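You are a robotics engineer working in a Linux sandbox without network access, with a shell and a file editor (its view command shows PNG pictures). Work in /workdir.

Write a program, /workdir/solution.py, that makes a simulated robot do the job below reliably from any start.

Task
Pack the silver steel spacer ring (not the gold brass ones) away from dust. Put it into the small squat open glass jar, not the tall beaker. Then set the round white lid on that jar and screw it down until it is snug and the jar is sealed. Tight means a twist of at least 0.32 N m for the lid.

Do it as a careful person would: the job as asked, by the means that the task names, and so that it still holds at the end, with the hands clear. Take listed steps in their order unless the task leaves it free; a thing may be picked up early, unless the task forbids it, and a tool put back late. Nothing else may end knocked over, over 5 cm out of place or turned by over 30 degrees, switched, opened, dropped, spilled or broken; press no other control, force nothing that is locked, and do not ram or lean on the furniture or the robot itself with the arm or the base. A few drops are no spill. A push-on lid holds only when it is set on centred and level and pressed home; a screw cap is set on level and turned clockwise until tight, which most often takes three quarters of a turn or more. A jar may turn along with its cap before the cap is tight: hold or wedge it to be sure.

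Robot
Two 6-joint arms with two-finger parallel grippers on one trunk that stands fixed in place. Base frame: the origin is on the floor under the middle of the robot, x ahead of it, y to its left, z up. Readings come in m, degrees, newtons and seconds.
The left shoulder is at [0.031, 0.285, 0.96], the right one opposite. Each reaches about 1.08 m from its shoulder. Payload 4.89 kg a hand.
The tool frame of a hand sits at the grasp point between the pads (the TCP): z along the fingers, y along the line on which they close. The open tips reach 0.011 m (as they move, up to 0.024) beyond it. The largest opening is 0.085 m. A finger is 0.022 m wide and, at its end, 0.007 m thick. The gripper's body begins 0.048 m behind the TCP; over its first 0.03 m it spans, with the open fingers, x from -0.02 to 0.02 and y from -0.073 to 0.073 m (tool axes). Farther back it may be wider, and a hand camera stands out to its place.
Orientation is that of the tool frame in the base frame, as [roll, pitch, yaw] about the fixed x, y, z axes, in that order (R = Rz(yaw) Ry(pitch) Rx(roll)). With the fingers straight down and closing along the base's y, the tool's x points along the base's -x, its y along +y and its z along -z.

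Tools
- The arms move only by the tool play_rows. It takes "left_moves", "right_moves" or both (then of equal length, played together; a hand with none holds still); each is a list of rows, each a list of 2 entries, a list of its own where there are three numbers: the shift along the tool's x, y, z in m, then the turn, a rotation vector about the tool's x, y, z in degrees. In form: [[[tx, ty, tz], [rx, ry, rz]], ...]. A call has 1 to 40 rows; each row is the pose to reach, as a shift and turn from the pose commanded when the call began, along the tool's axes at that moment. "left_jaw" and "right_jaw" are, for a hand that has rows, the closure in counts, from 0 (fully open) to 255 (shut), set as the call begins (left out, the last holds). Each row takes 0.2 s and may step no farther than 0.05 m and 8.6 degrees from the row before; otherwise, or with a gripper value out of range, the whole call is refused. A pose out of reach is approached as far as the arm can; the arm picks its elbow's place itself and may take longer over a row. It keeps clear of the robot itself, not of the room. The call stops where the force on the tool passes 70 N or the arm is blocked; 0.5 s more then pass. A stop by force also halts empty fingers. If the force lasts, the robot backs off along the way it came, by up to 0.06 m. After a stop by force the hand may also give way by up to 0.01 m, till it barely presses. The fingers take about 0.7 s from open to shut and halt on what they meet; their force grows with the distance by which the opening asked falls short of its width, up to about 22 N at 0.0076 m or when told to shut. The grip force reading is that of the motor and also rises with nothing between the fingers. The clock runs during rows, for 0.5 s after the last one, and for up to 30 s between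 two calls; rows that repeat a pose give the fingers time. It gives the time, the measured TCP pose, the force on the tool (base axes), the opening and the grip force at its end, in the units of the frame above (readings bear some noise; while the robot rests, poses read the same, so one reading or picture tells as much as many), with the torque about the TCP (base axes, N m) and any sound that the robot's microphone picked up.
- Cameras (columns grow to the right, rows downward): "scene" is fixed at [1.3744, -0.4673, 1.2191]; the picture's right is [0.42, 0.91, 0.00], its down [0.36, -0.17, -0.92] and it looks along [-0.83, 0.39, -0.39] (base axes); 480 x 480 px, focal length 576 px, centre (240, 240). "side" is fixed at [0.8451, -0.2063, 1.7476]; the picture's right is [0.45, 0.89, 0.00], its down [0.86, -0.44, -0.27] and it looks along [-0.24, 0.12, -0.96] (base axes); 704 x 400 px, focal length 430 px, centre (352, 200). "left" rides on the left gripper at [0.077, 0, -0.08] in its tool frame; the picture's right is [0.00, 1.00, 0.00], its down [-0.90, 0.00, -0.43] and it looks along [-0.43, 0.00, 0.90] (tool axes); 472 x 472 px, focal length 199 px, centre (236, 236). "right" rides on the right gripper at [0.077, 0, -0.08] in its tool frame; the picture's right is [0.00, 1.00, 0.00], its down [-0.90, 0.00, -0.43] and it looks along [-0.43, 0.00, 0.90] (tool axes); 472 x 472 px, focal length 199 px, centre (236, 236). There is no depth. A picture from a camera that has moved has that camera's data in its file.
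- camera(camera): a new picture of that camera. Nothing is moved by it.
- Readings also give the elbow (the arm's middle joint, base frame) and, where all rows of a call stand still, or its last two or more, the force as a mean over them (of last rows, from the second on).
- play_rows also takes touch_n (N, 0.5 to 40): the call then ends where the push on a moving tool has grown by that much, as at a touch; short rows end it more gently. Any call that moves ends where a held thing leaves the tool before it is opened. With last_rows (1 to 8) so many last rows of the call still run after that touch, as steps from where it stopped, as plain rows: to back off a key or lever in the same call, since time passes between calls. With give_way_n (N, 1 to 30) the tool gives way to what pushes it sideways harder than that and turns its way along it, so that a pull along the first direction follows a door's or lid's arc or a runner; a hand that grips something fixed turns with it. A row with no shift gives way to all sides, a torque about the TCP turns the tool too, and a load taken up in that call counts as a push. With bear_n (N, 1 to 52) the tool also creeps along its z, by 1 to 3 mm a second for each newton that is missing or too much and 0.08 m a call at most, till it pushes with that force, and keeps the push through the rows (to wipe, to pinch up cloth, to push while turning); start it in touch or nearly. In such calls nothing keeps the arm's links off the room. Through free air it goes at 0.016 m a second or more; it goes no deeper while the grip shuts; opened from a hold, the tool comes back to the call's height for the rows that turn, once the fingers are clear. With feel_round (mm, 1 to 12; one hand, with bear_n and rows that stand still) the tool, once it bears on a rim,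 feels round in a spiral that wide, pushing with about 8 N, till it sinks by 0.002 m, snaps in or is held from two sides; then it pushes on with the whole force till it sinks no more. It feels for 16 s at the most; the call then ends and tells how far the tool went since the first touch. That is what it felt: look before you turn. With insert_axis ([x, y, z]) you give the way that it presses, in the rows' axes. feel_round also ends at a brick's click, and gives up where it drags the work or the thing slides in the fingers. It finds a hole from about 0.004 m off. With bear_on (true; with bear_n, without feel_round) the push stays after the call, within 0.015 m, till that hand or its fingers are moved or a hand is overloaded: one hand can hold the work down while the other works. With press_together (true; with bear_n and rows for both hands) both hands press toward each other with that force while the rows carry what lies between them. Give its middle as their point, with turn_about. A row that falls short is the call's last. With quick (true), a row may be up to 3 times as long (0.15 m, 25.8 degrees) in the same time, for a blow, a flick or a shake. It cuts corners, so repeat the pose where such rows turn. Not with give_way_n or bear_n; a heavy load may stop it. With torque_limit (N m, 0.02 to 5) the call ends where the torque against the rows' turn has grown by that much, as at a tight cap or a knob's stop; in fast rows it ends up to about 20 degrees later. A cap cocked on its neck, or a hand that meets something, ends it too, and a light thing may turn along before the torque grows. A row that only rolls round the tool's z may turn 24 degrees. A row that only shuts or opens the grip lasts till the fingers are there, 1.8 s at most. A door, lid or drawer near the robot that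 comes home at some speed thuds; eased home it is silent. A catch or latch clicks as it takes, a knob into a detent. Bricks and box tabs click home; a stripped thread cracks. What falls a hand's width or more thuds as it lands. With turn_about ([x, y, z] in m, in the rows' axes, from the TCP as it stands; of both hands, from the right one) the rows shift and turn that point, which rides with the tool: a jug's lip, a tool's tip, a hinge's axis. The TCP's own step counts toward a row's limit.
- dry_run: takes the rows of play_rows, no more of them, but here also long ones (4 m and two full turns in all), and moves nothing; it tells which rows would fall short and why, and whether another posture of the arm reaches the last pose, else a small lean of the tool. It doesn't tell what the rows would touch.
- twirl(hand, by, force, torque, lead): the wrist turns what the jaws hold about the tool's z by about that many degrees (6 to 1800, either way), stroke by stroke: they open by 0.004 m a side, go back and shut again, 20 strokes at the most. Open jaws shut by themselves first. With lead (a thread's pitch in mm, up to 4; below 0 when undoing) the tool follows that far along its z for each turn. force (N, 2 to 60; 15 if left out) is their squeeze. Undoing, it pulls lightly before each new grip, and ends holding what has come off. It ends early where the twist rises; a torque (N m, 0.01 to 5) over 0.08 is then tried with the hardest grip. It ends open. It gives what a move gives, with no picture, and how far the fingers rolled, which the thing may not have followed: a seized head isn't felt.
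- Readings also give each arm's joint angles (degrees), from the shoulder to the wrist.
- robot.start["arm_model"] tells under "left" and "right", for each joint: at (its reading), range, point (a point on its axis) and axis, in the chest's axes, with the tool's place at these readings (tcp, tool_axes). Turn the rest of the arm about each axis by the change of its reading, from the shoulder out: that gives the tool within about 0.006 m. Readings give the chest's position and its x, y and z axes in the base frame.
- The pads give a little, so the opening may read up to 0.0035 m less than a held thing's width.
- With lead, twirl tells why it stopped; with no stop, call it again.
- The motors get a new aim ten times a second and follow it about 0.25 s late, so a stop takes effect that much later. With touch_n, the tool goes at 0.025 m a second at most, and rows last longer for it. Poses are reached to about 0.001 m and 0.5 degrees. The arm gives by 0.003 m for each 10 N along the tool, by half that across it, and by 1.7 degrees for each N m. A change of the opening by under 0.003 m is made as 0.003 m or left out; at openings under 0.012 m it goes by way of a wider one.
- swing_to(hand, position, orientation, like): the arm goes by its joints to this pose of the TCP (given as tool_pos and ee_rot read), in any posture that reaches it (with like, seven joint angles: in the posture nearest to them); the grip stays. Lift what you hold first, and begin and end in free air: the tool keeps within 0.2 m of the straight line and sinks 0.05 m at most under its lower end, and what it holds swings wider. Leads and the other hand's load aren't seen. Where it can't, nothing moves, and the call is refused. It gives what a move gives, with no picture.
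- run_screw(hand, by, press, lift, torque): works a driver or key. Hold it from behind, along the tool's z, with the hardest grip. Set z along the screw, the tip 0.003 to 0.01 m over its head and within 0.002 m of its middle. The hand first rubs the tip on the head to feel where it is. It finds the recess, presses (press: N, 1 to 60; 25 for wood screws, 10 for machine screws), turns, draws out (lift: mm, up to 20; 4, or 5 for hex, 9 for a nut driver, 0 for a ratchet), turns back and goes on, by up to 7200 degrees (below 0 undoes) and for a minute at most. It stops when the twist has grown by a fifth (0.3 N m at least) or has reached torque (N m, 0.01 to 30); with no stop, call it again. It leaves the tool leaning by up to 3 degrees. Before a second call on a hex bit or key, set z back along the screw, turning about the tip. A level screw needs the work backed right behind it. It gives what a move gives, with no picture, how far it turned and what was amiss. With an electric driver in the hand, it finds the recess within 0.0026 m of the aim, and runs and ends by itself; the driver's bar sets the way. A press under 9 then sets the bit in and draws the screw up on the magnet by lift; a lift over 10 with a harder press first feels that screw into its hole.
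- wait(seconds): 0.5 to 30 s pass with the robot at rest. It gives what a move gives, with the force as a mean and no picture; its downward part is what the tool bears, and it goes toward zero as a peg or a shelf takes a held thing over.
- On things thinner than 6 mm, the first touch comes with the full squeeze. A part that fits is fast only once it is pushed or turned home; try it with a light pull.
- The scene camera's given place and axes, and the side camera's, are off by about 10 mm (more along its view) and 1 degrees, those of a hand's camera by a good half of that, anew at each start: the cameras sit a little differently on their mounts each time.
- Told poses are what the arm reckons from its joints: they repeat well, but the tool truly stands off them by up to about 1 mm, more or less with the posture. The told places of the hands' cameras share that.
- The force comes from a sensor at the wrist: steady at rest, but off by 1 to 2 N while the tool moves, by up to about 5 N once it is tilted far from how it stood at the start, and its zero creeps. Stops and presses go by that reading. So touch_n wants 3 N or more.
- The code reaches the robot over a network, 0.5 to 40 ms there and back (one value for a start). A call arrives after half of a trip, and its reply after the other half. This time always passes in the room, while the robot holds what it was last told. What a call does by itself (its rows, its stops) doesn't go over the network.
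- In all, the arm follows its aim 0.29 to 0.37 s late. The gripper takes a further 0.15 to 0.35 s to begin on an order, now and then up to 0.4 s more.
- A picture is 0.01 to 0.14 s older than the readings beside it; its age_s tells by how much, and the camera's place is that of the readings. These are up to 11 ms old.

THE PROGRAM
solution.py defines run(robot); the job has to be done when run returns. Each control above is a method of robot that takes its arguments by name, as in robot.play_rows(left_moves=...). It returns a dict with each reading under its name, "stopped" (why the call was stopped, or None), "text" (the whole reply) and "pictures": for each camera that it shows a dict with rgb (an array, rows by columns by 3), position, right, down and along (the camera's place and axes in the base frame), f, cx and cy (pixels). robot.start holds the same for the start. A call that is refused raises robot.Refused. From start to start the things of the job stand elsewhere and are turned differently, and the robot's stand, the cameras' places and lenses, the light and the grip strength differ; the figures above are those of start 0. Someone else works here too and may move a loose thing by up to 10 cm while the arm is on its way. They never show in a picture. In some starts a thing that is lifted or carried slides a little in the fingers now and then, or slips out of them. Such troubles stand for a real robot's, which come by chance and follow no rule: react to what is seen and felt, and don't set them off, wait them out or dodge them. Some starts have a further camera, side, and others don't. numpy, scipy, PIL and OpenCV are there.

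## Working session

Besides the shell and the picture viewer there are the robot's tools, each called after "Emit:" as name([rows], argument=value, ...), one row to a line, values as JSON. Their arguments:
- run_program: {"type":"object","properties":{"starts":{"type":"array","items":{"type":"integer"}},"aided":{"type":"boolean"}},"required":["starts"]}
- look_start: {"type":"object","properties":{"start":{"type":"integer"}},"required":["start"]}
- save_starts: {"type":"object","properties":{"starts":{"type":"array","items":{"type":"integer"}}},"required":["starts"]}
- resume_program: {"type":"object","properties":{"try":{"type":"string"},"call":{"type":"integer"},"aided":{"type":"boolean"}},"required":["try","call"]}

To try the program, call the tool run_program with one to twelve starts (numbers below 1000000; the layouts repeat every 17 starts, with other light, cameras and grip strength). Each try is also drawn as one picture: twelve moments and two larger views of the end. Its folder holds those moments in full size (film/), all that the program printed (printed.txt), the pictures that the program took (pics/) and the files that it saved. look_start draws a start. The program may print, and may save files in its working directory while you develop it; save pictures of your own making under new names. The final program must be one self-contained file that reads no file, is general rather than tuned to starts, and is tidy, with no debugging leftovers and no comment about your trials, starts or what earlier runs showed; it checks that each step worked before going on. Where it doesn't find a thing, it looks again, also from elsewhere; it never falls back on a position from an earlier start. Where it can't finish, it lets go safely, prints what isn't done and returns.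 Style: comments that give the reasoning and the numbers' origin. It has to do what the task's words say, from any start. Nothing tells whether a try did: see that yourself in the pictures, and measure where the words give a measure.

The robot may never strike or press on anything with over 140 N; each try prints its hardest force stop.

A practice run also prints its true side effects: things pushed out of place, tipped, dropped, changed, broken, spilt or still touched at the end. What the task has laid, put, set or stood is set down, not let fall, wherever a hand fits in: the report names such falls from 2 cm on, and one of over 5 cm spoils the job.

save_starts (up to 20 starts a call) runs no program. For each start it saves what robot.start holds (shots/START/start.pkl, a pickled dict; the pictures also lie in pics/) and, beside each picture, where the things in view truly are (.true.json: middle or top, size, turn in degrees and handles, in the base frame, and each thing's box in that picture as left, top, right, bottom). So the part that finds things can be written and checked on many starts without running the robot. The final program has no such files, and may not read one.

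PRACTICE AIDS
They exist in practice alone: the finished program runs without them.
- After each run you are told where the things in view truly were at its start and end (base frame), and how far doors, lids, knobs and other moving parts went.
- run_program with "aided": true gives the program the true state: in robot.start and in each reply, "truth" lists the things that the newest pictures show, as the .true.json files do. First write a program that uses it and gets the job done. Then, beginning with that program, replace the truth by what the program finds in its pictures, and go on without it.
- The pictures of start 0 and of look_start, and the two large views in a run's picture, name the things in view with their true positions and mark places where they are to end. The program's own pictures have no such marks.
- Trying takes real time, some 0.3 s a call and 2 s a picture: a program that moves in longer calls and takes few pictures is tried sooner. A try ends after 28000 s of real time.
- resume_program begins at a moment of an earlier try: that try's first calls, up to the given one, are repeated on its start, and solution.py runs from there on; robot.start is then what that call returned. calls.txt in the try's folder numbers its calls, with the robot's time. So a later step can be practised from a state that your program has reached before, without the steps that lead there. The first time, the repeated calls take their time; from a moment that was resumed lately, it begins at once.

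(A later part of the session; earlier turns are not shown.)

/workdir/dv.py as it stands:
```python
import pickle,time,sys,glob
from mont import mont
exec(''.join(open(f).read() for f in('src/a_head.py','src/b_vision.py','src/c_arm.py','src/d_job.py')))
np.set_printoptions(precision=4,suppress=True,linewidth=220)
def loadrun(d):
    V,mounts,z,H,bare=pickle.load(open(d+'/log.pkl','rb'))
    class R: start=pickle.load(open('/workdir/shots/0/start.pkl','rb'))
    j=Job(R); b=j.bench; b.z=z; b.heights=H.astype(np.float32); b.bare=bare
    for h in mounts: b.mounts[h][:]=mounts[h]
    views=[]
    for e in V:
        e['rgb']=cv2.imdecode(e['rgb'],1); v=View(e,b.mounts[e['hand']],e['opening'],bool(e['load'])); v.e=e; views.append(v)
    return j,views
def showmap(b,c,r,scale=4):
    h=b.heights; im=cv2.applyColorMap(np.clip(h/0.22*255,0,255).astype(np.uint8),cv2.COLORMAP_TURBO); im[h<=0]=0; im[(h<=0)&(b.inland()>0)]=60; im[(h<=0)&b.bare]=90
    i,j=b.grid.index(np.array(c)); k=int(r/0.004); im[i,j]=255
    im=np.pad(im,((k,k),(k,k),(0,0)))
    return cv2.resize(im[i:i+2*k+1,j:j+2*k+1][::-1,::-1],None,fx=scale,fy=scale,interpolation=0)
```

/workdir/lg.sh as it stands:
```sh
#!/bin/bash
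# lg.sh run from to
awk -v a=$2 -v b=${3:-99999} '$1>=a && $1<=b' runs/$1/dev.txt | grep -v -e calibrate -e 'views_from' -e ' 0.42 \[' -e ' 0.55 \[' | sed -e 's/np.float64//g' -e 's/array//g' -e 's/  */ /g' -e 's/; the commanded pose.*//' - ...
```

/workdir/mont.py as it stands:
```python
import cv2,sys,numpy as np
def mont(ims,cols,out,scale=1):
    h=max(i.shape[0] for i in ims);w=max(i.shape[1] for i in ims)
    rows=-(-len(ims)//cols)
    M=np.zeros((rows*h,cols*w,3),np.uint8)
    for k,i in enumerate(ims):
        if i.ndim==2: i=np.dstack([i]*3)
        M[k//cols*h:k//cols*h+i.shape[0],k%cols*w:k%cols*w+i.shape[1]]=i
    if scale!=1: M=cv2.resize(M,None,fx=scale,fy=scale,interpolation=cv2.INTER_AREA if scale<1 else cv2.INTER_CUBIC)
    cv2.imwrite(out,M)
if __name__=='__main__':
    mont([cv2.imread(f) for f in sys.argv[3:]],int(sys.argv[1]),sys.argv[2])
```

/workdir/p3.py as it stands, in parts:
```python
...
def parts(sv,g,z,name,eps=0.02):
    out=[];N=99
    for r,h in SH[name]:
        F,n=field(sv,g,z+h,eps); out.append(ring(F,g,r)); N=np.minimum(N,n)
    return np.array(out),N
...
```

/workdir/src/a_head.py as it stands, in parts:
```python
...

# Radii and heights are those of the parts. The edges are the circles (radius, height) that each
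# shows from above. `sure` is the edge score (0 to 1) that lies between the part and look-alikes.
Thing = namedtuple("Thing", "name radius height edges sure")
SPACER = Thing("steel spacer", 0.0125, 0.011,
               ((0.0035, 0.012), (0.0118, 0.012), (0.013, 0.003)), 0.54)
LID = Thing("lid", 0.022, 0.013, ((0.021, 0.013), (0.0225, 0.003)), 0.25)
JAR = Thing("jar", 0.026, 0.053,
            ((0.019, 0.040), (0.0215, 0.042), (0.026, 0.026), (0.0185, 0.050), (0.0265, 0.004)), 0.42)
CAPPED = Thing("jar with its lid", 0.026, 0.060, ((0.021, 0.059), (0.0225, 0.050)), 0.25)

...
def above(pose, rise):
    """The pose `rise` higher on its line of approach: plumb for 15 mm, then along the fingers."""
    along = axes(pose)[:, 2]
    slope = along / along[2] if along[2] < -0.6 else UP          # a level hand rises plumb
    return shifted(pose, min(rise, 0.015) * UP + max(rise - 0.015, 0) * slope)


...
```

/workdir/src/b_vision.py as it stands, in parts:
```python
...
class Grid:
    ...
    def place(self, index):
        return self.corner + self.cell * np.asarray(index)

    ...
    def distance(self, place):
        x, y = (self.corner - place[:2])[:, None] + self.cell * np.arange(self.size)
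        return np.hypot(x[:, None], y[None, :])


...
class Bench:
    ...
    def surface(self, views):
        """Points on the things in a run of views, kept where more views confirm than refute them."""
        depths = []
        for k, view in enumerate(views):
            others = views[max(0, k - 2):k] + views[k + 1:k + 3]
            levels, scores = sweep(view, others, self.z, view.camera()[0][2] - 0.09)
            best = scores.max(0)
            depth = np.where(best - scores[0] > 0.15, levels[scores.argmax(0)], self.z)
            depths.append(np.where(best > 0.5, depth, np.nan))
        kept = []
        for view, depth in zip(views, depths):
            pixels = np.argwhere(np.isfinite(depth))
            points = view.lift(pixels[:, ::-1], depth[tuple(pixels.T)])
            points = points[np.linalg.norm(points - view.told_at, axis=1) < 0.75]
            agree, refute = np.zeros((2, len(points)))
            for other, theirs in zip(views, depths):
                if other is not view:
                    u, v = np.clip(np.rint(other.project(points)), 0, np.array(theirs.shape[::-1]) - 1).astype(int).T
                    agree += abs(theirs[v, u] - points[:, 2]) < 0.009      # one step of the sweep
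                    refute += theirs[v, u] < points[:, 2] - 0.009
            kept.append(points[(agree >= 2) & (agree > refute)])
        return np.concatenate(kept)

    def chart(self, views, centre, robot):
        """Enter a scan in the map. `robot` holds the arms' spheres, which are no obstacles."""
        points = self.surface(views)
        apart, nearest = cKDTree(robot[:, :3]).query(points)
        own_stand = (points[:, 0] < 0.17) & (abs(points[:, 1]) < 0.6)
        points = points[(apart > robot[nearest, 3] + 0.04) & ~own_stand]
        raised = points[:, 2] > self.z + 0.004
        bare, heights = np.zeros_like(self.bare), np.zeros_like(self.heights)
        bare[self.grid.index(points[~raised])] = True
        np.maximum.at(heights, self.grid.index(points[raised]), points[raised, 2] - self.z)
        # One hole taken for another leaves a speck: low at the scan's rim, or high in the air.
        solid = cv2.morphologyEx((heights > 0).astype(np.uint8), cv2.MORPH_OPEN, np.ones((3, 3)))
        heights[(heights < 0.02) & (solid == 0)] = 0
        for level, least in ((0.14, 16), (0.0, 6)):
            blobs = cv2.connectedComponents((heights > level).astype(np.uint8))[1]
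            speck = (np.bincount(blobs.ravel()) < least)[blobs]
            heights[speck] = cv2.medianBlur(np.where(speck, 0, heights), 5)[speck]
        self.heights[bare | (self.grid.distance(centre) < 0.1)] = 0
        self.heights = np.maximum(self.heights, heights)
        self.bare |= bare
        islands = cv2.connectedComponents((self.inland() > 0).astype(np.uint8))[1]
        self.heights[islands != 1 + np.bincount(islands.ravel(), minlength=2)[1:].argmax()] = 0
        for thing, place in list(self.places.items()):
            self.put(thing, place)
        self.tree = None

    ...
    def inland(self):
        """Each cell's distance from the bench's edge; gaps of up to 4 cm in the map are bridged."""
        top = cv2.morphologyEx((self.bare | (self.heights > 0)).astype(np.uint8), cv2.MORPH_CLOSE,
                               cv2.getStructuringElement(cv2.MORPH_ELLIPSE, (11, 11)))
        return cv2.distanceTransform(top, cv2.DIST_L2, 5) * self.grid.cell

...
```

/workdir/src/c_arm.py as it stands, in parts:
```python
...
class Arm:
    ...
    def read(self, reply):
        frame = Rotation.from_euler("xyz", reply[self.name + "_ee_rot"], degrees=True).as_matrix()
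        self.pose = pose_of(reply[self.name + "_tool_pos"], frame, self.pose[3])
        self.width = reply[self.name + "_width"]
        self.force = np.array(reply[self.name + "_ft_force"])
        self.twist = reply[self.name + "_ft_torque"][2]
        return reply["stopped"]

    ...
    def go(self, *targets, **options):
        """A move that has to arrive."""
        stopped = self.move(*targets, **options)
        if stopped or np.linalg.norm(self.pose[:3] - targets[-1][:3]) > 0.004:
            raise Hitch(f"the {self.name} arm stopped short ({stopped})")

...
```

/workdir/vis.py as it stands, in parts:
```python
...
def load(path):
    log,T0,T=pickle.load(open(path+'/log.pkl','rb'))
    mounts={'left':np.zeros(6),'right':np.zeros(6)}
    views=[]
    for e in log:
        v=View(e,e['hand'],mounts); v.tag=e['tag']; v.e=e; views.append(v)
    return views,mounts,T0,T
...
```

View /workdir/start0/pics/000_scene.png

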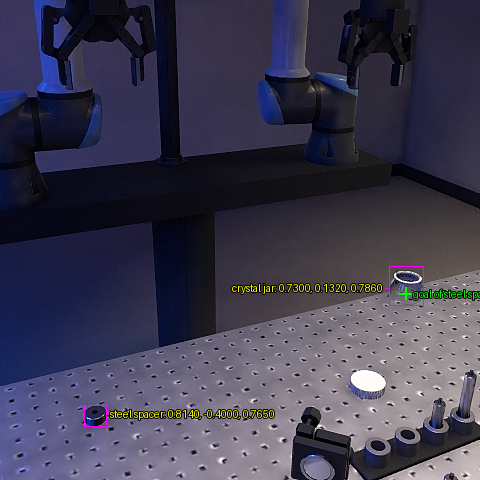

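```bash
cd /workdir; ls runs/015_start0 runs/015_start8 runs/015_start0/film; W=170 ./lg.sh 015_start0 0 | tail -150
```

```text
runs/015_start0:
calls.txt
dev.txt
film
film.png
log.pkl
pics
printed.txt
solution.py
state2_call107.pkl
state3_call177.pkl

runs/015_start0/film:
00_0s.png
01_19s.png
02_50s.png
03_79s.png
04_106s.png
05_134s.png
06_178s.png
07_209s.png
08_266s.png
09_317s.png
10_393s.png
11_437s.png

runs/015_start8:
calls.txt
dev.txt
film
film.png
log.pkl
pics
printed.txt
solution.py
state2_call157.pkl
state3_call199.pkl
 167.8 play r 26 {} [ 0.8625 -0.4059 0.8194] [-179.8, 0.0, 172.6] F [0.2, -0.3, -0.1] Tz -0.01 w 0.0364 0.0 
 167.8 see steel spacer 1 0.008 [('0.52', 'ERR 0.4 0.3')]
 169.5 play r 5 {} [ 0.8144 -0.4 0.8213] [179.5, -0.2, 172.6] F [0.4, -0.2, -0.4] Tz 0.02 w 0.0364 0.0 
 169.5 = sight ('steel spacer', ([ 0.8144, -0.3997, 0.7857, -7.4755, 0. , 0. ]), 'cer [ 0.814 -0.4 0.765] y159 t0 jar [0.73 0.132 0.786] y-114 t0 lid [ 0.9 -0.07 0.766] y
 171.6 play r 7 {t5} [ 0.8147 -0.3998 0.7998] [-180.0, 0.0, 172.6] F [0.5, -0.6, -0.2] Tz 0.0 w 0.0364 0.1 
 173.2 play r 5 {t5} [ 0.8146 -0.3998 0.7922] [-180.0, 0.1, 172.6] F [0.4, 0.0, 0.1] Tz 0.0 w 0.0364 0.1 
 176.3 play r 20 {t4} [ 0.8141 -0.3995 0.7829] [-180.0, 0.0, 172.6] F [0.4, -0.5, 0.4] Tz 0.0 w 0.0364 0.1 ["row 13 (right hand): TOUCH
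 176.3 = feel_down 0.0008140097332847152
 176.3 = felt_at (((0.760023076923077),), (0.76))
 177.7 play r 3 {} [ 0.8139 -0.4 0.786 ] [180.0, 0.0, 172.1] F [0.1, -0.5, -0.7] Tz 0.0 w 0.0364 0.0 
 178.9 play r 1 {'right_jaw': 255} [ 0.8139 -0.4 0.7859] [180.0, 0.1, 172.1] F [-0.1, -0.1, -0.6] Tz -0.01 w 0.0244 22.1 
 181.2 play r 8 {} [ 0.8138 -0.3994 0.8662] [180.0, 0.0, 172.1] F [0.0, -0.1, -1.0] Tz -0.01 w 0.0244 22.2 
 181.2 > travel right [ 0.7508 0.1436 0.9159 30.4631 0. 0. ] False
 187.1 play r 26 {} [0.7498 0.1434 0.9141] [179.9, -0.1, -149.5] F [0.5, 0.2, -0.5] Tz 0.0 w 0.0244 22.1 
 187.1 see jar 1 0.008 [('0.71', 'ERR 1.1 0.7')]
 188.6 play r 4 {} [0.7309 0.1331 0.9162] [179.9, -0.1, -149.5] F [-0.1, 0.1, -0.9] Tz 0.0 w 0.0244 22.4 
 188.6 = sight ('jar', ([ 0.7307, 0.1325, 0.8359, 30.4631, 0. , 0. ]), 'cer [0.731 0.133 0.896] y-162 t0 jar [0.73 0.132 0.786] y-114 t0 lid [ 0.9 -0.07 0.766] y-90 t0')
 192.5 play r 16 {t5} [0.7313 0.1322 0.8505] [-179.7, 0.1, -149.5] F [0.4, 0.0, -0.2] Tz 0.02 w 0.0244 22.2 
 193.9 play r 4 {t5} [0.7305 0.1326 0.8443] [179.9, -0.2, -149.5] F [0.3, -0.3, -0.5] Tz 0.0 w 0.0244 21.3 
 196.9 play r 17 {t4} [0.7309 0.1317 0.837 ] [179.9, -0.1, -149.5] F [0.0, -0.4, 0.4] Tz -0.01 w 0.0244 21.8 ["row 12 (right hand): TOUCH
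 196.9 = feel_down 0.0010992361441706233
 198.1 play r 3 {} [0.7308 0.1319 0.8378] [179.9, -0.1, -149.5] F [0.0, 0.1, -0.7] Tz 0.0 w 0.0244 22.4 
 198.1 > release right 0.05
 199.4 play r 1 {'right_jaw': 147} [0.7307 0.132 0.8379] [-179.7, 0.1, -149.5] F [0.4, 0.2, -0.1] Tz 0.01 w 0.0364 0.0 
 201.2 play r 6 {} [0.7307 0.132 0.8876] [-179.7, 0.1, -149.5] F [0.5, -0.1, -0.2] Tz 0.0 w 0.0364 0.0 
 201.2 see steel spacer 1 0.014 [('0.80', 'ERR 0.0 0.7')]
 201.2 > let_go
 201.2 > cover
 201.2 > scan [ 0.8984 -0.0707]
 203.0 play r 1 {'right_jaw': 0} [0.7307 0.132 0.8875] [-179.7, 0.1, -149.5] F [0.5, -0.3, -0.2] Tz 0.0 w 0.0848 0.1 
 203.0 > travel right [ 0.861 -0.0863 0.99 162.6243 -6.4279 7.6604]
 208.9 play r 26 {} [ 0.8614 -0.0867 0.9891] [-173.5, -7.3, -18.2] F [0.6, -0.2, 0.0] Tz 0.02 w 0.0848 0.0 
 228.3 see lid 9 0.03 [('0.56', 'ERR 0.5 0.2')]
 228.3 = plan_carry ('right', ([ 0.8992, -0.0701, 0.7864, 13.6252, 0. , -10. ]), (0.0747))
 228.3 > pick right lid [ 0.8992 -0.0701 0.7864 13.6252 0. -10. ]
 238.4 play r 1 {'right_jaw': 90} [ 0.8611 -0.0859 0.9903] [173.6, -7.6, 62.8] F [0.5, -0.4, -0.2] Tz 0.02 w 0.0548 0.0 
 238.4 > travel right [ 0.9444 -0.0592 0.8214 13.6252 0. -10. ] False
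 244.9 play r 29 {} [ 0.944 -0.0589 0.8213] [179.9, 10.2, -166.3] F [1.0, -0.7, -0.1] Tz 0.03 w 0.0548 0.1 
 244.9 see lid 1 0.008 [('0.38', 'ERR 1.2 -0.1')]
 246.6 play r 5 {} [ 0.897 -0.0714 0.8216] [179.9, 10.2, -166.3] F [0.7, -0.4, 0.1] Tz 0.02 w 0.0548 0.1 
 246.6 = sight ('lid', ([ 0.9 , -0.0704, 0.7864, 13.6252, 0. , -10. ]), 'cer [0.731 0.132 0.769] y-172 t0 jar [0.73 0.132 0.786] y-114 t0 lid [ 0.9 -0.07 0.766] y-90 t0')
 248.6 play r 7 {t5} [ 0.8996 -0.0704 0.8015] [-179.7, 9.9, -166.2] F [0.4, -0.2, 0.2] Tz 0.01 w 0.0548 0.1 
 250.5 play r 6 {t5} [ 0.9 -0.0705 0.7854] [179.6, 9.8, -166.3] F [0.7, 0.3, 0.4] Tz 0.0 w 0.0548 0.0 
 252.9 play r 9 {t4} [ 0.9002 -0.0705 0.7816] [-179.9, 9.8, -166.6] F [0.1, -0.8, 4.1] Tz 0.04 w 0.0552 0.2 
 252.9 = feel_down None
 252.9 > forget lid [ 0.9012 -0.0701]
 252.9 ! pick Hitch('the fingers did not come down beside the lid')
 252.9 ! cover Hitch('the fingers did not come down beside the lid')
 252.9 > let_go
 255.2 play r 8 {} [ 0.8834 -0.0735 0.8873] [-179.8, 10.0, -166.6] F [0.7, -0.9, -0.4] Tz 0.03 w 0.0548 0.0 
 255.2 > cover
 255.2 > scan [ 0.9012 -0.0701]
 256.7 play r 1 {'right_jaw': 0} [ 0.8835 -0.0735 0.8873] [-179.8, 10.0, -166.6] F [0.6, -0.6, -0.3] Tz 0.01 w 0.0848 0.0 
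 256.7 > travel right [ 0.8638 -0.0857 0.99 -117.4115 6.4279 7.6604]
 262.7 play r 27 {} [ 0.8643 -0.0862 0.9901] [173.4, -7.5, 63.3] F [0.8, -0.3, 0.1] Tz 0.02 w 0.0848 0.0 
 282.1 see lid 9 0.03 [('0.57', 'ERR 0.4 0.1')]
 282.1 = plan_carry ('right', ([ 0.8991, -0.0702, 0.7864, 13.6236, 0. , -10. ]), (0.0717))
 282.1 > pick right lid [ 0.8991 -0.0702 0.7864 13.6236 0. -10. ]
 292.6 play r 1 {'right_jaw': 90} [ 0.8638 -0.086 0.9899] [-173.6, -7.6, -17.6] F [0.3, -0.6, -0.2] Tz 0.02 w 0.0548 0.1 
 292.6 > travel right [ 0.9442 -0.0592 0.8214 13.6236 0. -10. ] False
 299.5 play r 31 {} [ 0.9444 -0.0582 0.8219] [-179.7, 10.1, -166.2] F [0.7, -0.5, -0.2] Tz 0.02 w 0.0548 0.2 
 299.5 see lid 1 0.008 [('0.34', 'ERR 1.6 -0.0')]
 301.2 play r 5 {} [ 0.8973 -0.0719 0.821 ] [179.6, 10.0, -166.3] F [1.4, -0.6, -0.4] Tz 0.03 w 0.0548 0.1 
 301.2 = sight ('lid', ([ 0.9003, -0.0704, 0.7864, 13.6236, 0. , -10. ]), 'cer [0.731 0.132 0.769] y-172 t0 jar [0.73 0.132 0.786] y-114 t0 lid [ 0.9 -0.07 0.766] y-90 t0
 303.0 play r 6 {t5} [ 0.8999 -0.0702 0.8018] [-179.7, 10.1, -166.7] F [0.7, -0.7, 0.0] Tz 0.04 w 0.0548 0.0 
 304.8 play r 6 {t5} [ 0.9003 -0.07 0.7856] [-179.7, 10.1, -166.2] F [1.1, -0.5, -0.1] Tz 0.01 w 0.0548 0.0 
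 307.1 play r 9 {t4} [ 0.9005 -0.0703 0.7817] [179.7, 10.0, -166.3] F [0.5, -0.5, 0.8] Tz 0.02 w 0.0552 0.1 ["row 8 (right hand): TOUCH
 307.1 = feel_down 0.0003382119366764913
 307.1 = felt_at (((0.7603058274245299),), (0.7602))
 308.7 play r 4 {} [ 0.9003 -0.0702 0.7867] [179.6, 10.0, -166.3] F [0.8, -0.7, -0.6] Tz 0.03 w 0.0548 0.0 
 310.8 play r 1 {'right_jaw': 255} [ 0.9003 -0.0703 0.7866] [180.0, 10.0, -166.3] F [0.6, -0.7, 0.1] Tz 0.02 w 0.0436 21.7 
 313.0 play r 8 {} [ 0.8891 -0.0731 0.866 ] [180.0, 10.0, -166.3] F [0.7, -0.5, -0.3] Tz 0.01 w 0.0436 21.3 
 313.0 > travel right [ 0.7916 0.1683 0.8681 30.4803 0. -10. ] False
 316.7 play r 15 {} [0.7917 0.1686 0.8683] [180.0, 10.0, -149.6] F [0.9, -0.9, -0.3] Tz 0.03 w 0.0436 21.3 
 316.7 see jar 1 0.008 [('0.73', 'ERR 1.1 0.2')]
 318.6 play r 6 {} [0.7273 0.13 0.8683] [180.0, 10.0, -149.6] F [0.8, -0.7, 0.1] Tz 0.04 w 0.0436 21.5 
 318.6 = sight ('jar', ([ 0.73 , 0.1315, 0.8331, 30.4803, 0. , -10. ]), 'cer [0.731 0.132 0.769] y-172 t0 jar [0.73 0.132 0.786] y-114 t0 lid [0.727 0.13 0.848] y-73 t0')
 320.7 play r 7 {t5} [0.7302 0.1312 0.848 ] [180.0, 10.0, -149.6] F [0.5, -0.3, 0.1] Tz 0.03 w 0.0436 21.2 
 322.1 play r 4 {t5} [0.729 0.1314 0.8426] [180.0, 10.0, -149.6] F [1.0, -0.8, -0.3] Tz 0.04 w 0.0436 22.2 
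 325.5 play r 19 {t4} [0.7304 0.1318 0.8331] [180.0, 10.0, -149.6] F [0.7, -0.2, 0.2] Tz 0.03 w 0.0436 21.9 ["row 14 (right hand): TOUCH
 325.5 = feel_down 0.0
 325.5 = seat True
 325.5 > release right 0.06
 326.7 play r 1 {'right_jaw': 90} [0.7304 0.1318 0.8331] [180.0, 10.0, -149.1] F [0.4, 0.0, 0.4] Tz 0.0 w 0.0556 0.1 
 328.6 play r 6 {} [0.7231 0.128 0.893 ] [180.0, 10.0, -149.1] F [0.8, -0.4, 0.0] Tz 0.01 w 0.0552 0.1 
 330.0 play r 1 {'right_jaw': 0} [0.7229 0.1273 0.893 ] [180.0, 10.0, -149.1] F [0.9, -0.6, 0.0] Tz 0.02 w 0.0852 0.0 
 330.0 > travel right [ 0.7916 0.1678 0.8681 30.4803 0. -10. ] False
 333.8 play r 15 {} [0.7922 0.168 0.868 ] [-180.0, 10.2, -149.6] F [0.6, -0.7, 0.1] Tz 0.03 w 0.0852 0.1 
 333.8 see jar with its lid 1 0.008 [('0.51', 'ERR 2.2 -0.2')]
 335.6 play r 6 {} [0.7278 0.1289 0.8686] [179.9, 9.7, -149.6] F [0.5, -0.4, 0.0] Tz 0.02 w 0.0852 0.1 
 335.6 = sight ('jar with its lid', ([ 0.731 , 0.1311, 0.8331, 30.4803, 0. , -10. ]), 'cer [0.731 0.132 0.769] y-172 t0 jar [0.73 0.132 0.786] y-113 t0 lid [0.73 0.132 0.
 335.6 > let_go
 335.6 > seal
 335.6 = plan_sealing ('right', (([ 0.7227, 0.124 , 0.7857, 219.3872, 0. , 70. ]), ([ 0.7227, 0.124 , 0.7857, 219.3872, 0. , 70. ]), ([ 0.7322, 0.1318, 0.8316, -105.6128,
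 337.0 play r 1 {'right_jaw': 0} [0.7278 0.129 0.8685] [179.9, 9.7, -149.6] F [0.8, -0.5, -0.3] Tz 0.03 w 0.0852 0.1 
 337.0 > travel right [ 0.7227 0.124 0.8657 219.3872 0. 70. ] True
 337.0 > fold right [ 0.7227 0.124 0.8657 219.3872 0. 70. ] True
 344.2 play r 33 {} [ 0.4784 -0.4189 1.0903] [-180.0, 0.2, 180.0] F [0.6, 0.2, -0.3] Tz 0.0 w 0.0852 0.1 
 348.2 swin r 0 {} [ 0.5084 -0.052 1.09 ] [179.5, -70.2, 39.9] F [4.0, -4.1, 0.3] Tz 0.77 w 0.0852 0.1 
 352.8 play r 20 {} [0.7217 0.1237 0.8646] [-179.2, -69.9, 38.7] F [4.1, -4.2, 0.0] Tz 0.79 w 0.0852 0.0 
 352.8 see jar with its lid 1 0.008 [('0.61', 'ERR 2.6 -0.7')]
 354.1 play r 3 {} [0.7228 0.1242 0.8657] [179.5, -70.1, 39.9] F [4.1, -4.0, -0.1] Tz 0.76 w 0.0852 0.2 
 354.1 = sight ('jar with its lid', ([ 0.7232, 0.1235, 0.7857, 219.3872, 0. , 70. ]), 'cer [0.731 0.132 0.769] y-172 t0 jar [0.73 0.132 0.786] y-113 t0 lid [0.73 0.132 0.
 358.6 play r 19 {t6} [0.7232 0.1231 0.7856] [179.5, -70.1, 39.9] F [4.3, -4.1, 0.0] Tz 0.79 w 0.0852 0.0 
 360.8 play r 1 {'right_jaw': 255} [0.7231 0.1231 0.7858] [179.9, -69.9, 39.5] F [4.5, -3.7, 0.0] Tz 0.78 w 0.0516 21.2 
 360.8 > shift_jar right [ 0.7227 0.124 0.7857 219.3872 0. 70. ]
 361.6 play l 1 {'left_jaw': 0} [0.4806 0.4205 1.0891] [-180.0, 0.0, 179.7] F [-0.2, 0.0, -0.3] Tz 0.0 w 0.0852 0.0 
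 361.6 > travel left [ 0.7328 0.131 0.8666 -105.6128 0. 0. ] False
 367.2 play l 24 {} [0.7327 0.131 0.8666] [179.9, -0.1, 74.5] F [0.0, 0.2, 0.4] Tz -0.01 w 0.0852 0.1 
 367.2 see jar with its lid 1 0.008 [('0.53', 'ERR -0.7 -0.3')]
 368.5 play l 3 {} [0.7322 0.1298 0.8667] [179.9, -0.1, 74.5] F [0.0, 0.5, 0.2] Tz -0.01 w 0.0852 0.1 
 368.5 = sight ('jar with its lid', ([ 0.7313, 0.1297, 0.8316, -105.6128, 0. , 0. ]), 'cer [0.732 0.13 0.77 ] y-173 t0 jar [0.731 0.13 0.787] y-115 t0 lid [0.731 0.13 0.8
 369.9 play l 1 {'left_jaw': 90} [0.7314 0.1303 0.8665] [179.9, -0.1, 74.5] F [0.0, 0.6, 0.0] Tz -0.02 w 0.0552 0.0 
 372.4 play l 9 {t5} [0.7311 0.1293 0.8321] [-179.5, 0.4, 74.5] F [-0.1, 0.3, -0.1] Tz 0.0 w 0.0552 0.0 
 374.4 play l 1 {'left_jaw': 255} [0.7312 0.1292 0.8322] [-179.6, 0.4, 74.3] F [0.5, 0.0, 0.0] Tz -0.01 w 0.0436 21.7 
 379.2 play l 13 {'torque_limit': 0.12} [0.7309 0.1299 0.8313] [-180.0, 0.3, 4.5] F [-1.2, 1.7, -0.1] Tz 0.01 w 0.0436 21.7 
 380.5 play l 1 {'left_jaw': 90} [0.7317 0.1295 0.8316] [-180.0, 0.3, 4.5] F [-0.2, 0.3, -0.5] Tz -0.01 w 0.0548 0.1 
 383.3 play l 11 {} [0.7315 0.1295 0.8305] [179.9, 0.3, 74.0] F [-0.6, 0.2, -0.3] Tz -0.01 w 0.0548 0.1 
 385.2 play l 1 {'left_jaw': 255} [0.7317 0.1293 0.8307] [179.8, 0.3, 74.0] F [-0.8, 0.7, 2.5] Tz -0.01 w 0.0436 21.7 
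 388.8 play l 13 {'torque_limit': 0.12} [0.731 0.1297 0.83 ] [179.9, 0.2, 4.6] F [0.1, 1.1, 3.0] Tz 0.03 w 0.0436 22.0 
 390.1 play l 1 {'left_jaw': 90} [0.7308 0.1297 0.8295] [179.9, 0.2, 4.6] F [-0.4, 0.0, 0.1] Tz -0.03 w 0.0552 0.1 
 392.9 play l 11 {} [0.731 0.1296 0.8296] [179.8, 0.2, 74.1] F [-0.2, -0.1, 0.5] Tz 0.0 w 0.0552 0.0 
 395.0 play l 1 {'left_jaw': 255} [0.7314 0.1295 0.8298] [179.7, 0.2, 74.1] F [0.4, -0.1, 0.3] Tz 0.0 w 0.0436 21.2 
 398.2 play l 13 {'torque_limit': 0.12} [0.7313 0.1297 0.829 ] [179.9, 0.1, 5.0] F [-1.6, 1.5, 0.2] Tz 0.02 w 0.0436 22.0 
 399.4 play l 1 {'left_jaw': 90} [0.7313 0.1297 0.829 ] [179.9, 0.1, 4.5] F [-0.6, 0.2, 0.0] Tz -0.02 w 0.0548 0.0 
 402.3 play l 11 {} [0.7312 0.1297 0.8289] [179.6, -0.1, 74.6] F [-0.4, -0.1, 0.1] Tz -0.02 w 0.0548 0.0 
 404.4 play l 1 {'left_jaw': 255} [0.7314 0.1297 0.8291] [179.6, -0.1, 74.6] F [-0.4, -0.1, -0.1] Tz -0.02 w 0.0436 21.6 
 406.9 play l 13 {'torque_limit': 0.12} [0.7314 0.1295 0.8287] [179.7, -0.4, 35.2] F [0.0, 0.3, 0.0] Tz -0.23 w 0.0436 21.5 ['row 9 (left hand): the torque grew by the am
 408.0 play l 2 {'torque_limit': 0.5} [0.7315 0.1296 0.8287] [179.7, -0.3, 32.4] F [-0.5, 0.2, 0.3] Tz 0.23 w 0.0436 21.2 
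 409.0 play l 2 {'torque_limit': 0.5} [0.7316 0.1296 0.8286] [179.7, -0.3, 28.2] F [0.2, 0.3, -0.2] Tz 0.32 w 0.0436 21.6 
 410.1 play l 2 {'torque_limit': 0.5} [0.7316 0.1296 0.8286] [179.7, -0.3, 24.2] F [0.0, 0.0, -0.2] Tz 0.42 w 0.0436 21.8 
 411.1 play l 2 {'torque_limit': 0.5} [0.7316 0.1296 0.8285] [179.7, -0.3, 20.7] F [0.3, -0.2, -0.2] Tz 0.45 w 0.0436 22.3 
 412.1 play l 2 {'torque_limit': 0.5} [0.7312 0.1293 0.8285] [179.7, -0.1, 16.6] F [-1.4, -0.3, -0.1] Tz 0.44 w 0.0436 21.5 
 413.2 play l 2 {'torque_limit': 0.5} [0.7307 0.1294 0.8286] [179.6, 0.1, 12.4] F [-2.4, -2.8, 0.4] Tz 0.29 w 0.0436 21.9 
 414.2 play l 2 {'torque_limit': 0.5} [0.7311 0.1297 0.8285] [179.7, -0.2, 8.5] F [-1.3, -0.8, -0.1] Tz 0.45 w 0.0436 21.9 
 415.3 play l 2 {'torque_limit': 0.5} [0.7311 0.1299 0.8284] [179.6, -0.2, 4.6] F [-1.6, -1.8, 0.2] Tz 0.57 w 0.0436 21.8 
 416.3 play l 1 {'left_jaw': 90} [0.731 0.1298 0.8285] [-179.9, -0.5, 3.6] F [-0.1, 0.1, 0.0] Tz -0.02 w 0.0556 0.1 
 416.3 = screw ((278.2997381944981), 0.57)
 416.3 > let_go
 418.1 play l 6 {} [0.7306 0.1296 0.891 ] [-179.9, -0.5, 3.6] F [-0.3, -0.3, -0.8] Tz -0.01 w 0.0556 0.1 
 424.9 play l 30 {} [0.4808 0.4203 1.0889] [-179.7, -0.2, -179.8] F [0.4, -0.4, 0.3] Tz -0.04 w 0.0556 0.0 
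 424.9 > shift_jar right [ 0.7232 0.1235 0.7857 219.3872 0. 70. ]
 424.9 > release right 0.09
 426.3 play r 1 {'right_jaw': 0} [0.7236 0.1227 0.7858] [-179.7, -70.1, 38.8] F [4.1, -3.8, -0.4] Tz 0.74 w 0.0852 0.0 
 428.6 play r 8 {} [0.7231 0.1235 0.8761] [-179.7, -70.0, 38.8] F [4.1, -4.2, -0.4] Tz 0.79 w 0.0852 0.1 
 428.6 > let_go
 428.6 > fold right [ 0.48 -0.4201 1.0902 0. 0. 0. ] False
 433.3 play r 20 {} [ 0.5092 -0.0528 1.0893] [-179.7, -70.0, 38.8] F [4.3, -4.0, -0.3] Tz 0.79 w 0.0852 0.1 
 437.2 swin r 0 {} [ 0.4806 -0.4201 1.0906] [179.8, 0.1, 179.9] F [0.4, 0.0, -0.8] Tz 0.0 w 0.0852 0.0 
 437.2 END cer [0.732 0.129 0.769] y175 t0 jar [0.731 0.129 0.786] y-127 t0 lid [0.731 0.129 0.81 ] y9 t0 real 757.499116897583 cpu 61.781933788
```

```bash
cd /workdir; cat runs/015_start8/printed.txt; W=210 ./lg.sh 015_start8 0 | tail -32; echo; grep -n -i -B3 -A3 'left the\|slip' runs/015_start5/dev.txt | cut -c1-330 | head -30; python3 -c "
import pickle;s=pickle.load(open('shots/0/start.pkl','rb'));print(s['arm_model']['right']['range'],s['arm_model']['left']['range'])"
```

```text
Once more: the jaws missed the steel spacer
Once more: the left arm stopped short (stopped in row 18 (left hand): the held thing left the tool; the commanded pose is now the measured one)
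Stopped: the jar with its lid was not found. Not done: screwing the lid tight.
 548.4 > scan [0.6 0.66]
 557.1 play l 1 {'left_jaw': 0} [0.9196 0.5402 0.9896] [179.9, 0.1, 47.9] F [-0.2, -0.1, -0.6] Tz -0.01 w 0.0853 0.0 
 557.1 > travel left [ 0.6 0.66 0.9899 -116.0493 0. 0. ]
 561.4 play l 18 {} [0.6003 0.659 0.9897] [-179.8, -0.4, 63.8] F [0.5, 0.2, -0.1] Tz 0.0 w 0.0853 0.0 
 579.3 > scan [0.8 0.7]
 587.6 play l 1 {'left_jaw': 0} [0.6003 0.6603 0.9897] [179.9, -0.3, -16.2] F [-0.2, 0.4, -0.2] Tz 0.01 w 0.0853 0.0 
 587.6 > travel left [ 0.8 0.7 0.9899 160.7179 0. 0. ]
 590.9 play l 13 {} [0.7994 0.6998 0.9903] [180.0, -0.1, -19.1] F [-0.1, 0.0, 0.1] Tz 0.02 w 0.0853 0.0 
 608.8 > scan [1. 0.74]
 618.1 play l 1 {'left_jaw': 0} [0.7998 0.7 0.9897] [179.9, -0.2, 60.7] F [0.4, 0.4, -0.1] Tz 0.03 w 0.0853 0.1 
 618.1 > travel left [ 0.9208 0.713 0.9899 -121.2057 12.8558 15.3209]
 620.6 play l 9 {} [0.9209 0.7129 0.9898] [166.8, -15.3, 60.4] F [0.4, 0.1, -0.2] Tz 0.02 w 0.0853 0.0 
 640.1 > scan [0.66 0.86]
 649.7 play l 1 {'left_jaw': 0} [0.9212 0.7131 0.9898] [-166.9, -15.0, -23.1] F [0.3, 0.1, -0.3] Tz 0.01 w 0.0853 0.1 
 649.7 > travel left [ 0.66 0.86 0.9899 176.2402 0. 0. ]
 653.5 play l 16 {} [0.6596 0.8594 0.9891] [179.9, -0.1, -3.8] F [0.4, -0.1, 0.1] Tz 0.02 w 0.0853 0.1 
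 671.5 > scan [0.86 0.9 ]
 680.5 play l 1 {'left_jaw': 0} [0.66 0.8604 0.99 ] [-179.9, 0.0, 76.5] F [0.0, -0.2, -0.2] Tz 0.01 w 0.0853 0.0 
 680.5 > travel left [ 0.8252 0.8791 0.9899 -109.0457 6.4279 7.6604]
 683.4 play l 11 {} [0.8248 0.8778 0.9892] [173.7, -7.6, 71.2] F [0.2, 0.2, -0.4] Tz 0.0 w 0.0853 0.1 
 702.9 > scan [0.66 1.06]
 712.2 play l 1 {'left_jaw': 0} [0.8252 0.8791 0.9899] [-173.6, -7.3, -9.5] F [0.1, 0.1, 0.0] Tz 0.01 w 0.0853 0.1 
 712.2 > travel left [ 0.6323 1.0304 0.9899 186.8333 -6.4279 7.6604]
 715.7 play l 14 {} [0.6322 1.0296 0.9892] [-173.7, -7.9, 6.4] F [0.8, -0.5, -0.4] Tz 0.03 w 0.0853 0.1 
 735.2 > scan [0.48 0.96]
 745.4 play l 1 {'left_jaw': 0} [0.6322 1.0307 0.99 ] [173.7, -7.6, 87.0] F [0.1, 0.0, -0.2] Tz 0.0 w 0.0853 0.0 
 745.4 > travel left [ 0.48 0.96 0.9899 -87.8948 0. 0. ]
 748.2 play l 11 {} [0.4799 0.9594 0.9904] [-179.9, -0.1, 92.2] F [-0.1, -0.2, -0.2] Tz 0.02 w 0.0853 0.1 
 766.1 ! seal Stuck('the jar with its lid was not found')
 766.1 > let_go
 782.7 play l 29 {} [0.4802 0.42 1.0918] [179.9, -0.2, -179.8] F [-0.2, 0.2, -0.1] Tz 0.01 w 0.0853 0.1 
 782.7 END cer [0.851 0.114 0.016] y-83 t43 jar [0.842 0.118 0.025] y66 t95 lid [0.596 0.589 0.82 ] y-51 t0 real 1340.9375817775726 cpu 208.569927011

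66- 198.6 = felt_at ((np.float64(0.760223076923077),), np.float64(0.7602)) cpu 0.2
67- 199.9     play l 3 {} [ 0.588  -0.0991  0.7865] [180.0, -0.1, -105.7] F [0.0, -0.2, 0.1] Tz -0.01 w 0.036 0.0 
68- 201.1     play l 1 {'left_jaw': 255} [ 0.588  -0.0991  0.7865] [180.0, -0.1, -105.7] F [-0.3, -0.4, 0.3] Tz -0.02 w 0.0249 34.0 
69: 202.6     play l 8 {} [ 0.5882 -0.0986  0.8538] [179.8, 0.2, -105.7] F [-0.2, -0.2, 0.3] Tz 0.01 w 0.0 27.3 ['stopped in row 6 (left hand): the held thing left the tool; the commanded pose is now the measured one']
70: 202.6 ! pick Hitch('the left arm stopped short (stopped in row 6 (left hand): the held thing left the tool; the commanded pose is now the measured one)')
71: 202.6 ! pack Hitch('the left arm stopped short (stopped in row 6 (left hand): the held thing left the tool; the commanded pose is now the measured one)')
72- 202.6 > let_go
73- 202.6 > forget steel spacer [ 0.5881 -0.0986  0.8275]
74- 204.0     play l 1 {'left_jaw': 162} [ 0.5883 -0.0987  0.8537] [179.8, 0.2, -105.7] F [-0.2, -0.1, 0.1] Tz 0.01 w 0.0307 0.0 
[[-170.0, 170.0], [-95.0, 112.0], [0.0, 0.0], [2.0, 164.0], [-66.0, 273.0], [-170.0, 170.0], [-175.0, 175.0]] [[-170.0, 170.0], [-95.0, 112.0], [0.0, 0.0], [2.0, 164.0], [-66.0, 273.0], [-170.0, 170.0], [-175.0, 175.0]]
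```

```bash
cd /workdir; grep -n -B22 -A3 'left the tool' runs/015_start8/dev.txt | cut -c1-300 | sed -e 's/  */ /g' | head -30; grep -n 'play' runs/015_start8/calls.txt | sed -n 1,1p | cut -c1-200
```

```text
155- 354.8 play l 1 {'left_jaw': 0} [0.5944 0.5894 0.8908] [-179.9, 0.0, -153.2] F [-0.3, 0.0, -0.1] Tz 0.01 w 0.0853 0.0 
156- 354.8 > travel left [ 0.6393 0.6118 0.8666 26.6101 0. 0. ] False
157- 358.3 play l 14 {} [0.6395 0.612 0.8671] [-179.9, 0.1, -153.7] F [0.1, 0.0, 0.1] Tz 0.01 w 0.0853 0.0 
158- 358.3 see jar with its lid 1 0.008 [('0.60', 'ERR 1.9 0.1')]
159- 360.0 play l 5 {} [0.5952 0.5889 0.8663] [179.7, -0.2, -153.2] F [0.1, 0.4, 0.1] Tz 0.01 w 0.0853 0.1 
160- 360.0 = sight ('jar with its lid', array([ 0.5952, 0.5892, 0.8316, 26.6101, 0. , 0. ]), 'cer [0.592 0.589 0.769] y-19 t0 jar [0.593 0.589 0.786] y158 t0 lid [0.593 0.589 0.813] y-50 t0') cpu 0.1
161- 360.0 > let_go
162- 360.0 > seal
163- 360.0 = plan_sealing ('left', (array([ 0.5902, 0.5778, 0.7854, 247.5357, 0. , 70. ]), array([ 0.491 , 0.3518, 0.7854, 222.2401, 0. , 70. ]), array([ 0.5 , 0.36 , 0.8313, 245.2401, 0. , 0. ]))) cpu 0.1
164- 361.5 play l 1 {'left_jaw': 0} [0.5952 0.5889 0.8662] [179.7, -0.2, -153.2] F [-0.1, 0.1, 0.4] Tz 0.01 w 0.0853 0.1 
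165- 361.5 > travel left [ 0.5902 0.5778 0.8654 247.5357 0. 70. ] True
166- 361.5 > fold left [ 0.5902 0.5778 0.8654 247.5357 0. 70. ] True
167- 365.8 play l 18 {} [0.4788 0.421 1.0901] [-179.7, 0.2, 179.9] F [0.3, 0.4, -0.1] Tz 0.01 w 0.0853 0.0 
168- 371.1 swin l 0 {} [0.6158 0.5851 1.0893] [-179.7, -69.8, 67.2] F [0.9, 0.7, 0.5] Tz 0.06 w 0.0853 0.0 
169- 374.3 play l 13 {} [0.591 0.5786 0.8663] [-179.7, -70.1, 67.4] F [0.7, 0.4, 0.4] Tz 0.05 w 0.0853 0.1 
170- 374.3 see jar with its lid 1 0.008 [('0.55', 'ERR 2.4 0.6')]
171- 375.6 play l 3 {} [0.591 0.5784 0.8654] [-179.7, -70.1, 67.4] F [0.6, 0.3, 0.4] Tz 0.05 w 0.0853 0.0 
172- 375.6 = sight ('jar with its lid', array([ 0.5907, 0.5783, 0.7854, 247.5357, 0. , 70. ]), 'cer [0.592 0.589 0.769] y-19 t0 jar [0.593 0.589 0.786] y158 t0 lid [0.593 0.589 0.813] y-50 t0') cpu 0.1
173- 380.1 play l 19 {'touch_n': 6} [0.5907 0.5776 0.7856] [179.1, -70.1, 68.2] F [0.9, 0.2, 1.0] Tz 0.09 w 0.0853 0.0 
174- 382.2 play l 1 {'left_jaw': 255} [0.5907 0.5776 0.7854] [179.1, -70.1, 68.2] F [0.4, 0.5, 0.4] Tz 0.02 w 0.0515 20.3 
175- 382.2 > shift_jar left [ 0.491 0.3518 0.7854 222.2401 0. 70. ]
176- 383.9 play l 5 {} [0.5907 0.5777 0.7926] [179.1, -70.0, 68.2] F [0.9, 0.4, -1.0] Tz 0.06 w 0.0515 20.4 
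177: 387.8 play l 23 {} [0.5067 0.3898 0.794 ] [179.6, -70.2, 46.8] F [0.6, 1.1, -0.1] Tz -0.04 w 0.0364 1.7 ['heard: thud', 'stopped in row 18 (left hand): the held thing left the tool; the commanded pose is now the measured one']
178: 387.8 ! shift_jar Hitch('the left arm stopped short (stopped in row 18 (left hand): the held thing left the tool; the commanded pose is now the measured one)')
179: 387.8 ! seal Hitch('the left arm stopped short (stopped in row 18 (left hand): the held thing left the tool; the commanded pose is now the measured one)')
180- 387.8 > let_go
181- 387.8 > forget jar with its lid [0.5156 0.3991 0.7685]
182- 389.7 play l 1 {'left_jaw': 0} [0.5068 0.3897 0.7939] [179.5, -70.2, 46.8] F [0.7, 1.3, 0.2] Tz -0.05 w 0.0853 0.0 
1:1 1.5 s play_rows
```

```bash
cd /workdir; cp -r src src_015; python3 - <<'E'
import re
def sub(f,a,b,n=1):
    s=open(f).read(); assert s.count(a)>=1,(f,a); open(f,'w').write(s.replace(a,b) if n==0 else s.replace(a,b,n))
A,B,C,D='src/a_head.py','src/b_vision.py','src/c_arm.py','src/d_job.py'
sub(A,'''# Radii and heights are those of the parts. The edges are the circles (radius, height) that each
# shows from above. `sure` is the edge score (0 to 1) that lies between the part and look-alikes.
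Thing = namedtuple("Thing", "name radius height edges sure")
SPACER = Thing("steel spacer", 0.0125, 0.011,
               ((0.0035, 0.012), (0.0118, 0.012), (0.013, 0.003)), 0.54)
LID = Thing("lid", 0.022, 0.013, ((0.021, 0.013), (0.0225, 0.003)), 0.25)
JAR = Thing("jar", 0.026, 0.053,
''','''# Radii and heights are those of the parts; `grip` is the height down to which the fingertips go.
# The edges are the circles (radius, height) that each part shows from above. `sure` is the edge
# score (0 to 1) that lies between the part and its look-alikes.
Thing = namedtuple("Thing", "name radius height grip edges sure")
SPACER = Thing("steel spacer", 0.0125, 0.011, 0.003,
               ((0.0035, 0.012), (0.0118, 0.012), (0.013, 0.003)), 0.54)
LID = Thing("lid", 0.022, 0.013, 0.003, ((0.021, 0.013), (0.0225, 0.003)), 0.25)
JAR = Thing("jar", 0.026, 0.053, 0.016,
''')
sub(A,'0.026, 0.060, (','0.026, 0.060, 0.016, (')
sub(B,'''            depth = np.where(best - scores[0] > 0.15, levels[scores.argmax(0)], self.z)
            depths.append(np.where(best > 0.5, depth, np.nan))
''','''            raised = best - scores[0] > 0.15
            # The contrast of the bench's edge spills over the dark floor beside it by 7 pixels.
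            light = (view.grey > cv2.dilate(view.grey, np.ones((15, 15))) - 0.5)[:390]
            depth = np.where(raised, levels[scores.argmax(0)], self.z)
            depths.append((np.where(best > 0.5, depth, np.nan), raised | light))
''')
sub(B,'''        for view, depth in zip(views, depths):
            pixels = np.argwhere(np.isfinite(depth))
''','''        for view, (depth, usable) in zip(views, depths):
            pixels = np.argwhere(np.isfinite(depth) & usable)
''')
sub(B,'for other, theirs in zip(views, depths):','for other, (theirs, _) in zip(views, depths):')
sub(B,'''        self.heights[bare | (self.grid.distance(centre) < 0.1)] = 0
''','''        # Low things may have been moved since; under tall ones, bench may show beneath an overhang.
        self.heights[bare & (self.heights < 0.07) | (self.grid.distance(centre) < 0.1)] = 0
''')
E
cat > t10.py <<'E'
from dv import *
out=[]
for d,c,n,e in(('runs/015_start8',(0.6,0.45),np.array([.7071,.7071]),0.80),('runs/015_start0',(0.85,0),np.array([1,0]),0.70)):
    j,V=loadrun(d); b=j.bench; b.bare[:]=0; b.heights[:]=0
    R=[v for v in V if v.e['tag']=='views_from']
    groups=[R[3:10],R[13:20]]+[R[20+9*k:29+9*k] for k in range(3)]
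    for g in groups:
        if len(g)<5: continue
        b.chart(g,g[0].e['pose'][:2],np.array([[0,0,0,0.01]]))
    ins=b.inland()>0; P=b.grid.place(np.argwhere(ins)); t=P@np.array([-n[1],n[0]]); s=P@n
    print([int(1000*(s[abs(t-k)<0.01].min()-e)) for k in np.arange(-0.5,0.5,0.04) if (abs(t-k)<0.01).any()])
    P=b.grid.place(np.argwhere(b.bare)); t=P@np.array([-n[1],n[0]]); s=P@n
    print([int(1000*(s[abs(t-k)<0.01].min()-e)) for k in np.arange(-0.5,0.5,0.04) if (abs(t-k)<0.01).any()])
    out.append(showmap(b,c,0.55,2))
cv2.imwrite('v/m.png',np.hstack(out))
E
python3 t10.py
```

```text
[-25, 0, -2, -2, -8, -163, -138, -8, -10, -163, -138, -183, -8, -8, -8, -8, -8, -8, -64, -2, 8]
[-25, 0, -2, -2, -2, -163, -138, -8, -10, -163, -138, -183, -8, -8, -8, -8, -8, -8, -64, -2, 8]
[-7, -7, -3, -147, -3, -7, -55, -19, -3, 0, -75, -27, -39, -19, -95, -11, -143, -7, -51, -7, -7, -7, 0, 0, -23]
[-7, -7, -3, -147, -3, -3, -3, -19, -3, 0, -75, -23, -39, -19, -95, -7, -143, -7, -51, -7, -7, -7, 0, 0, -23]
```

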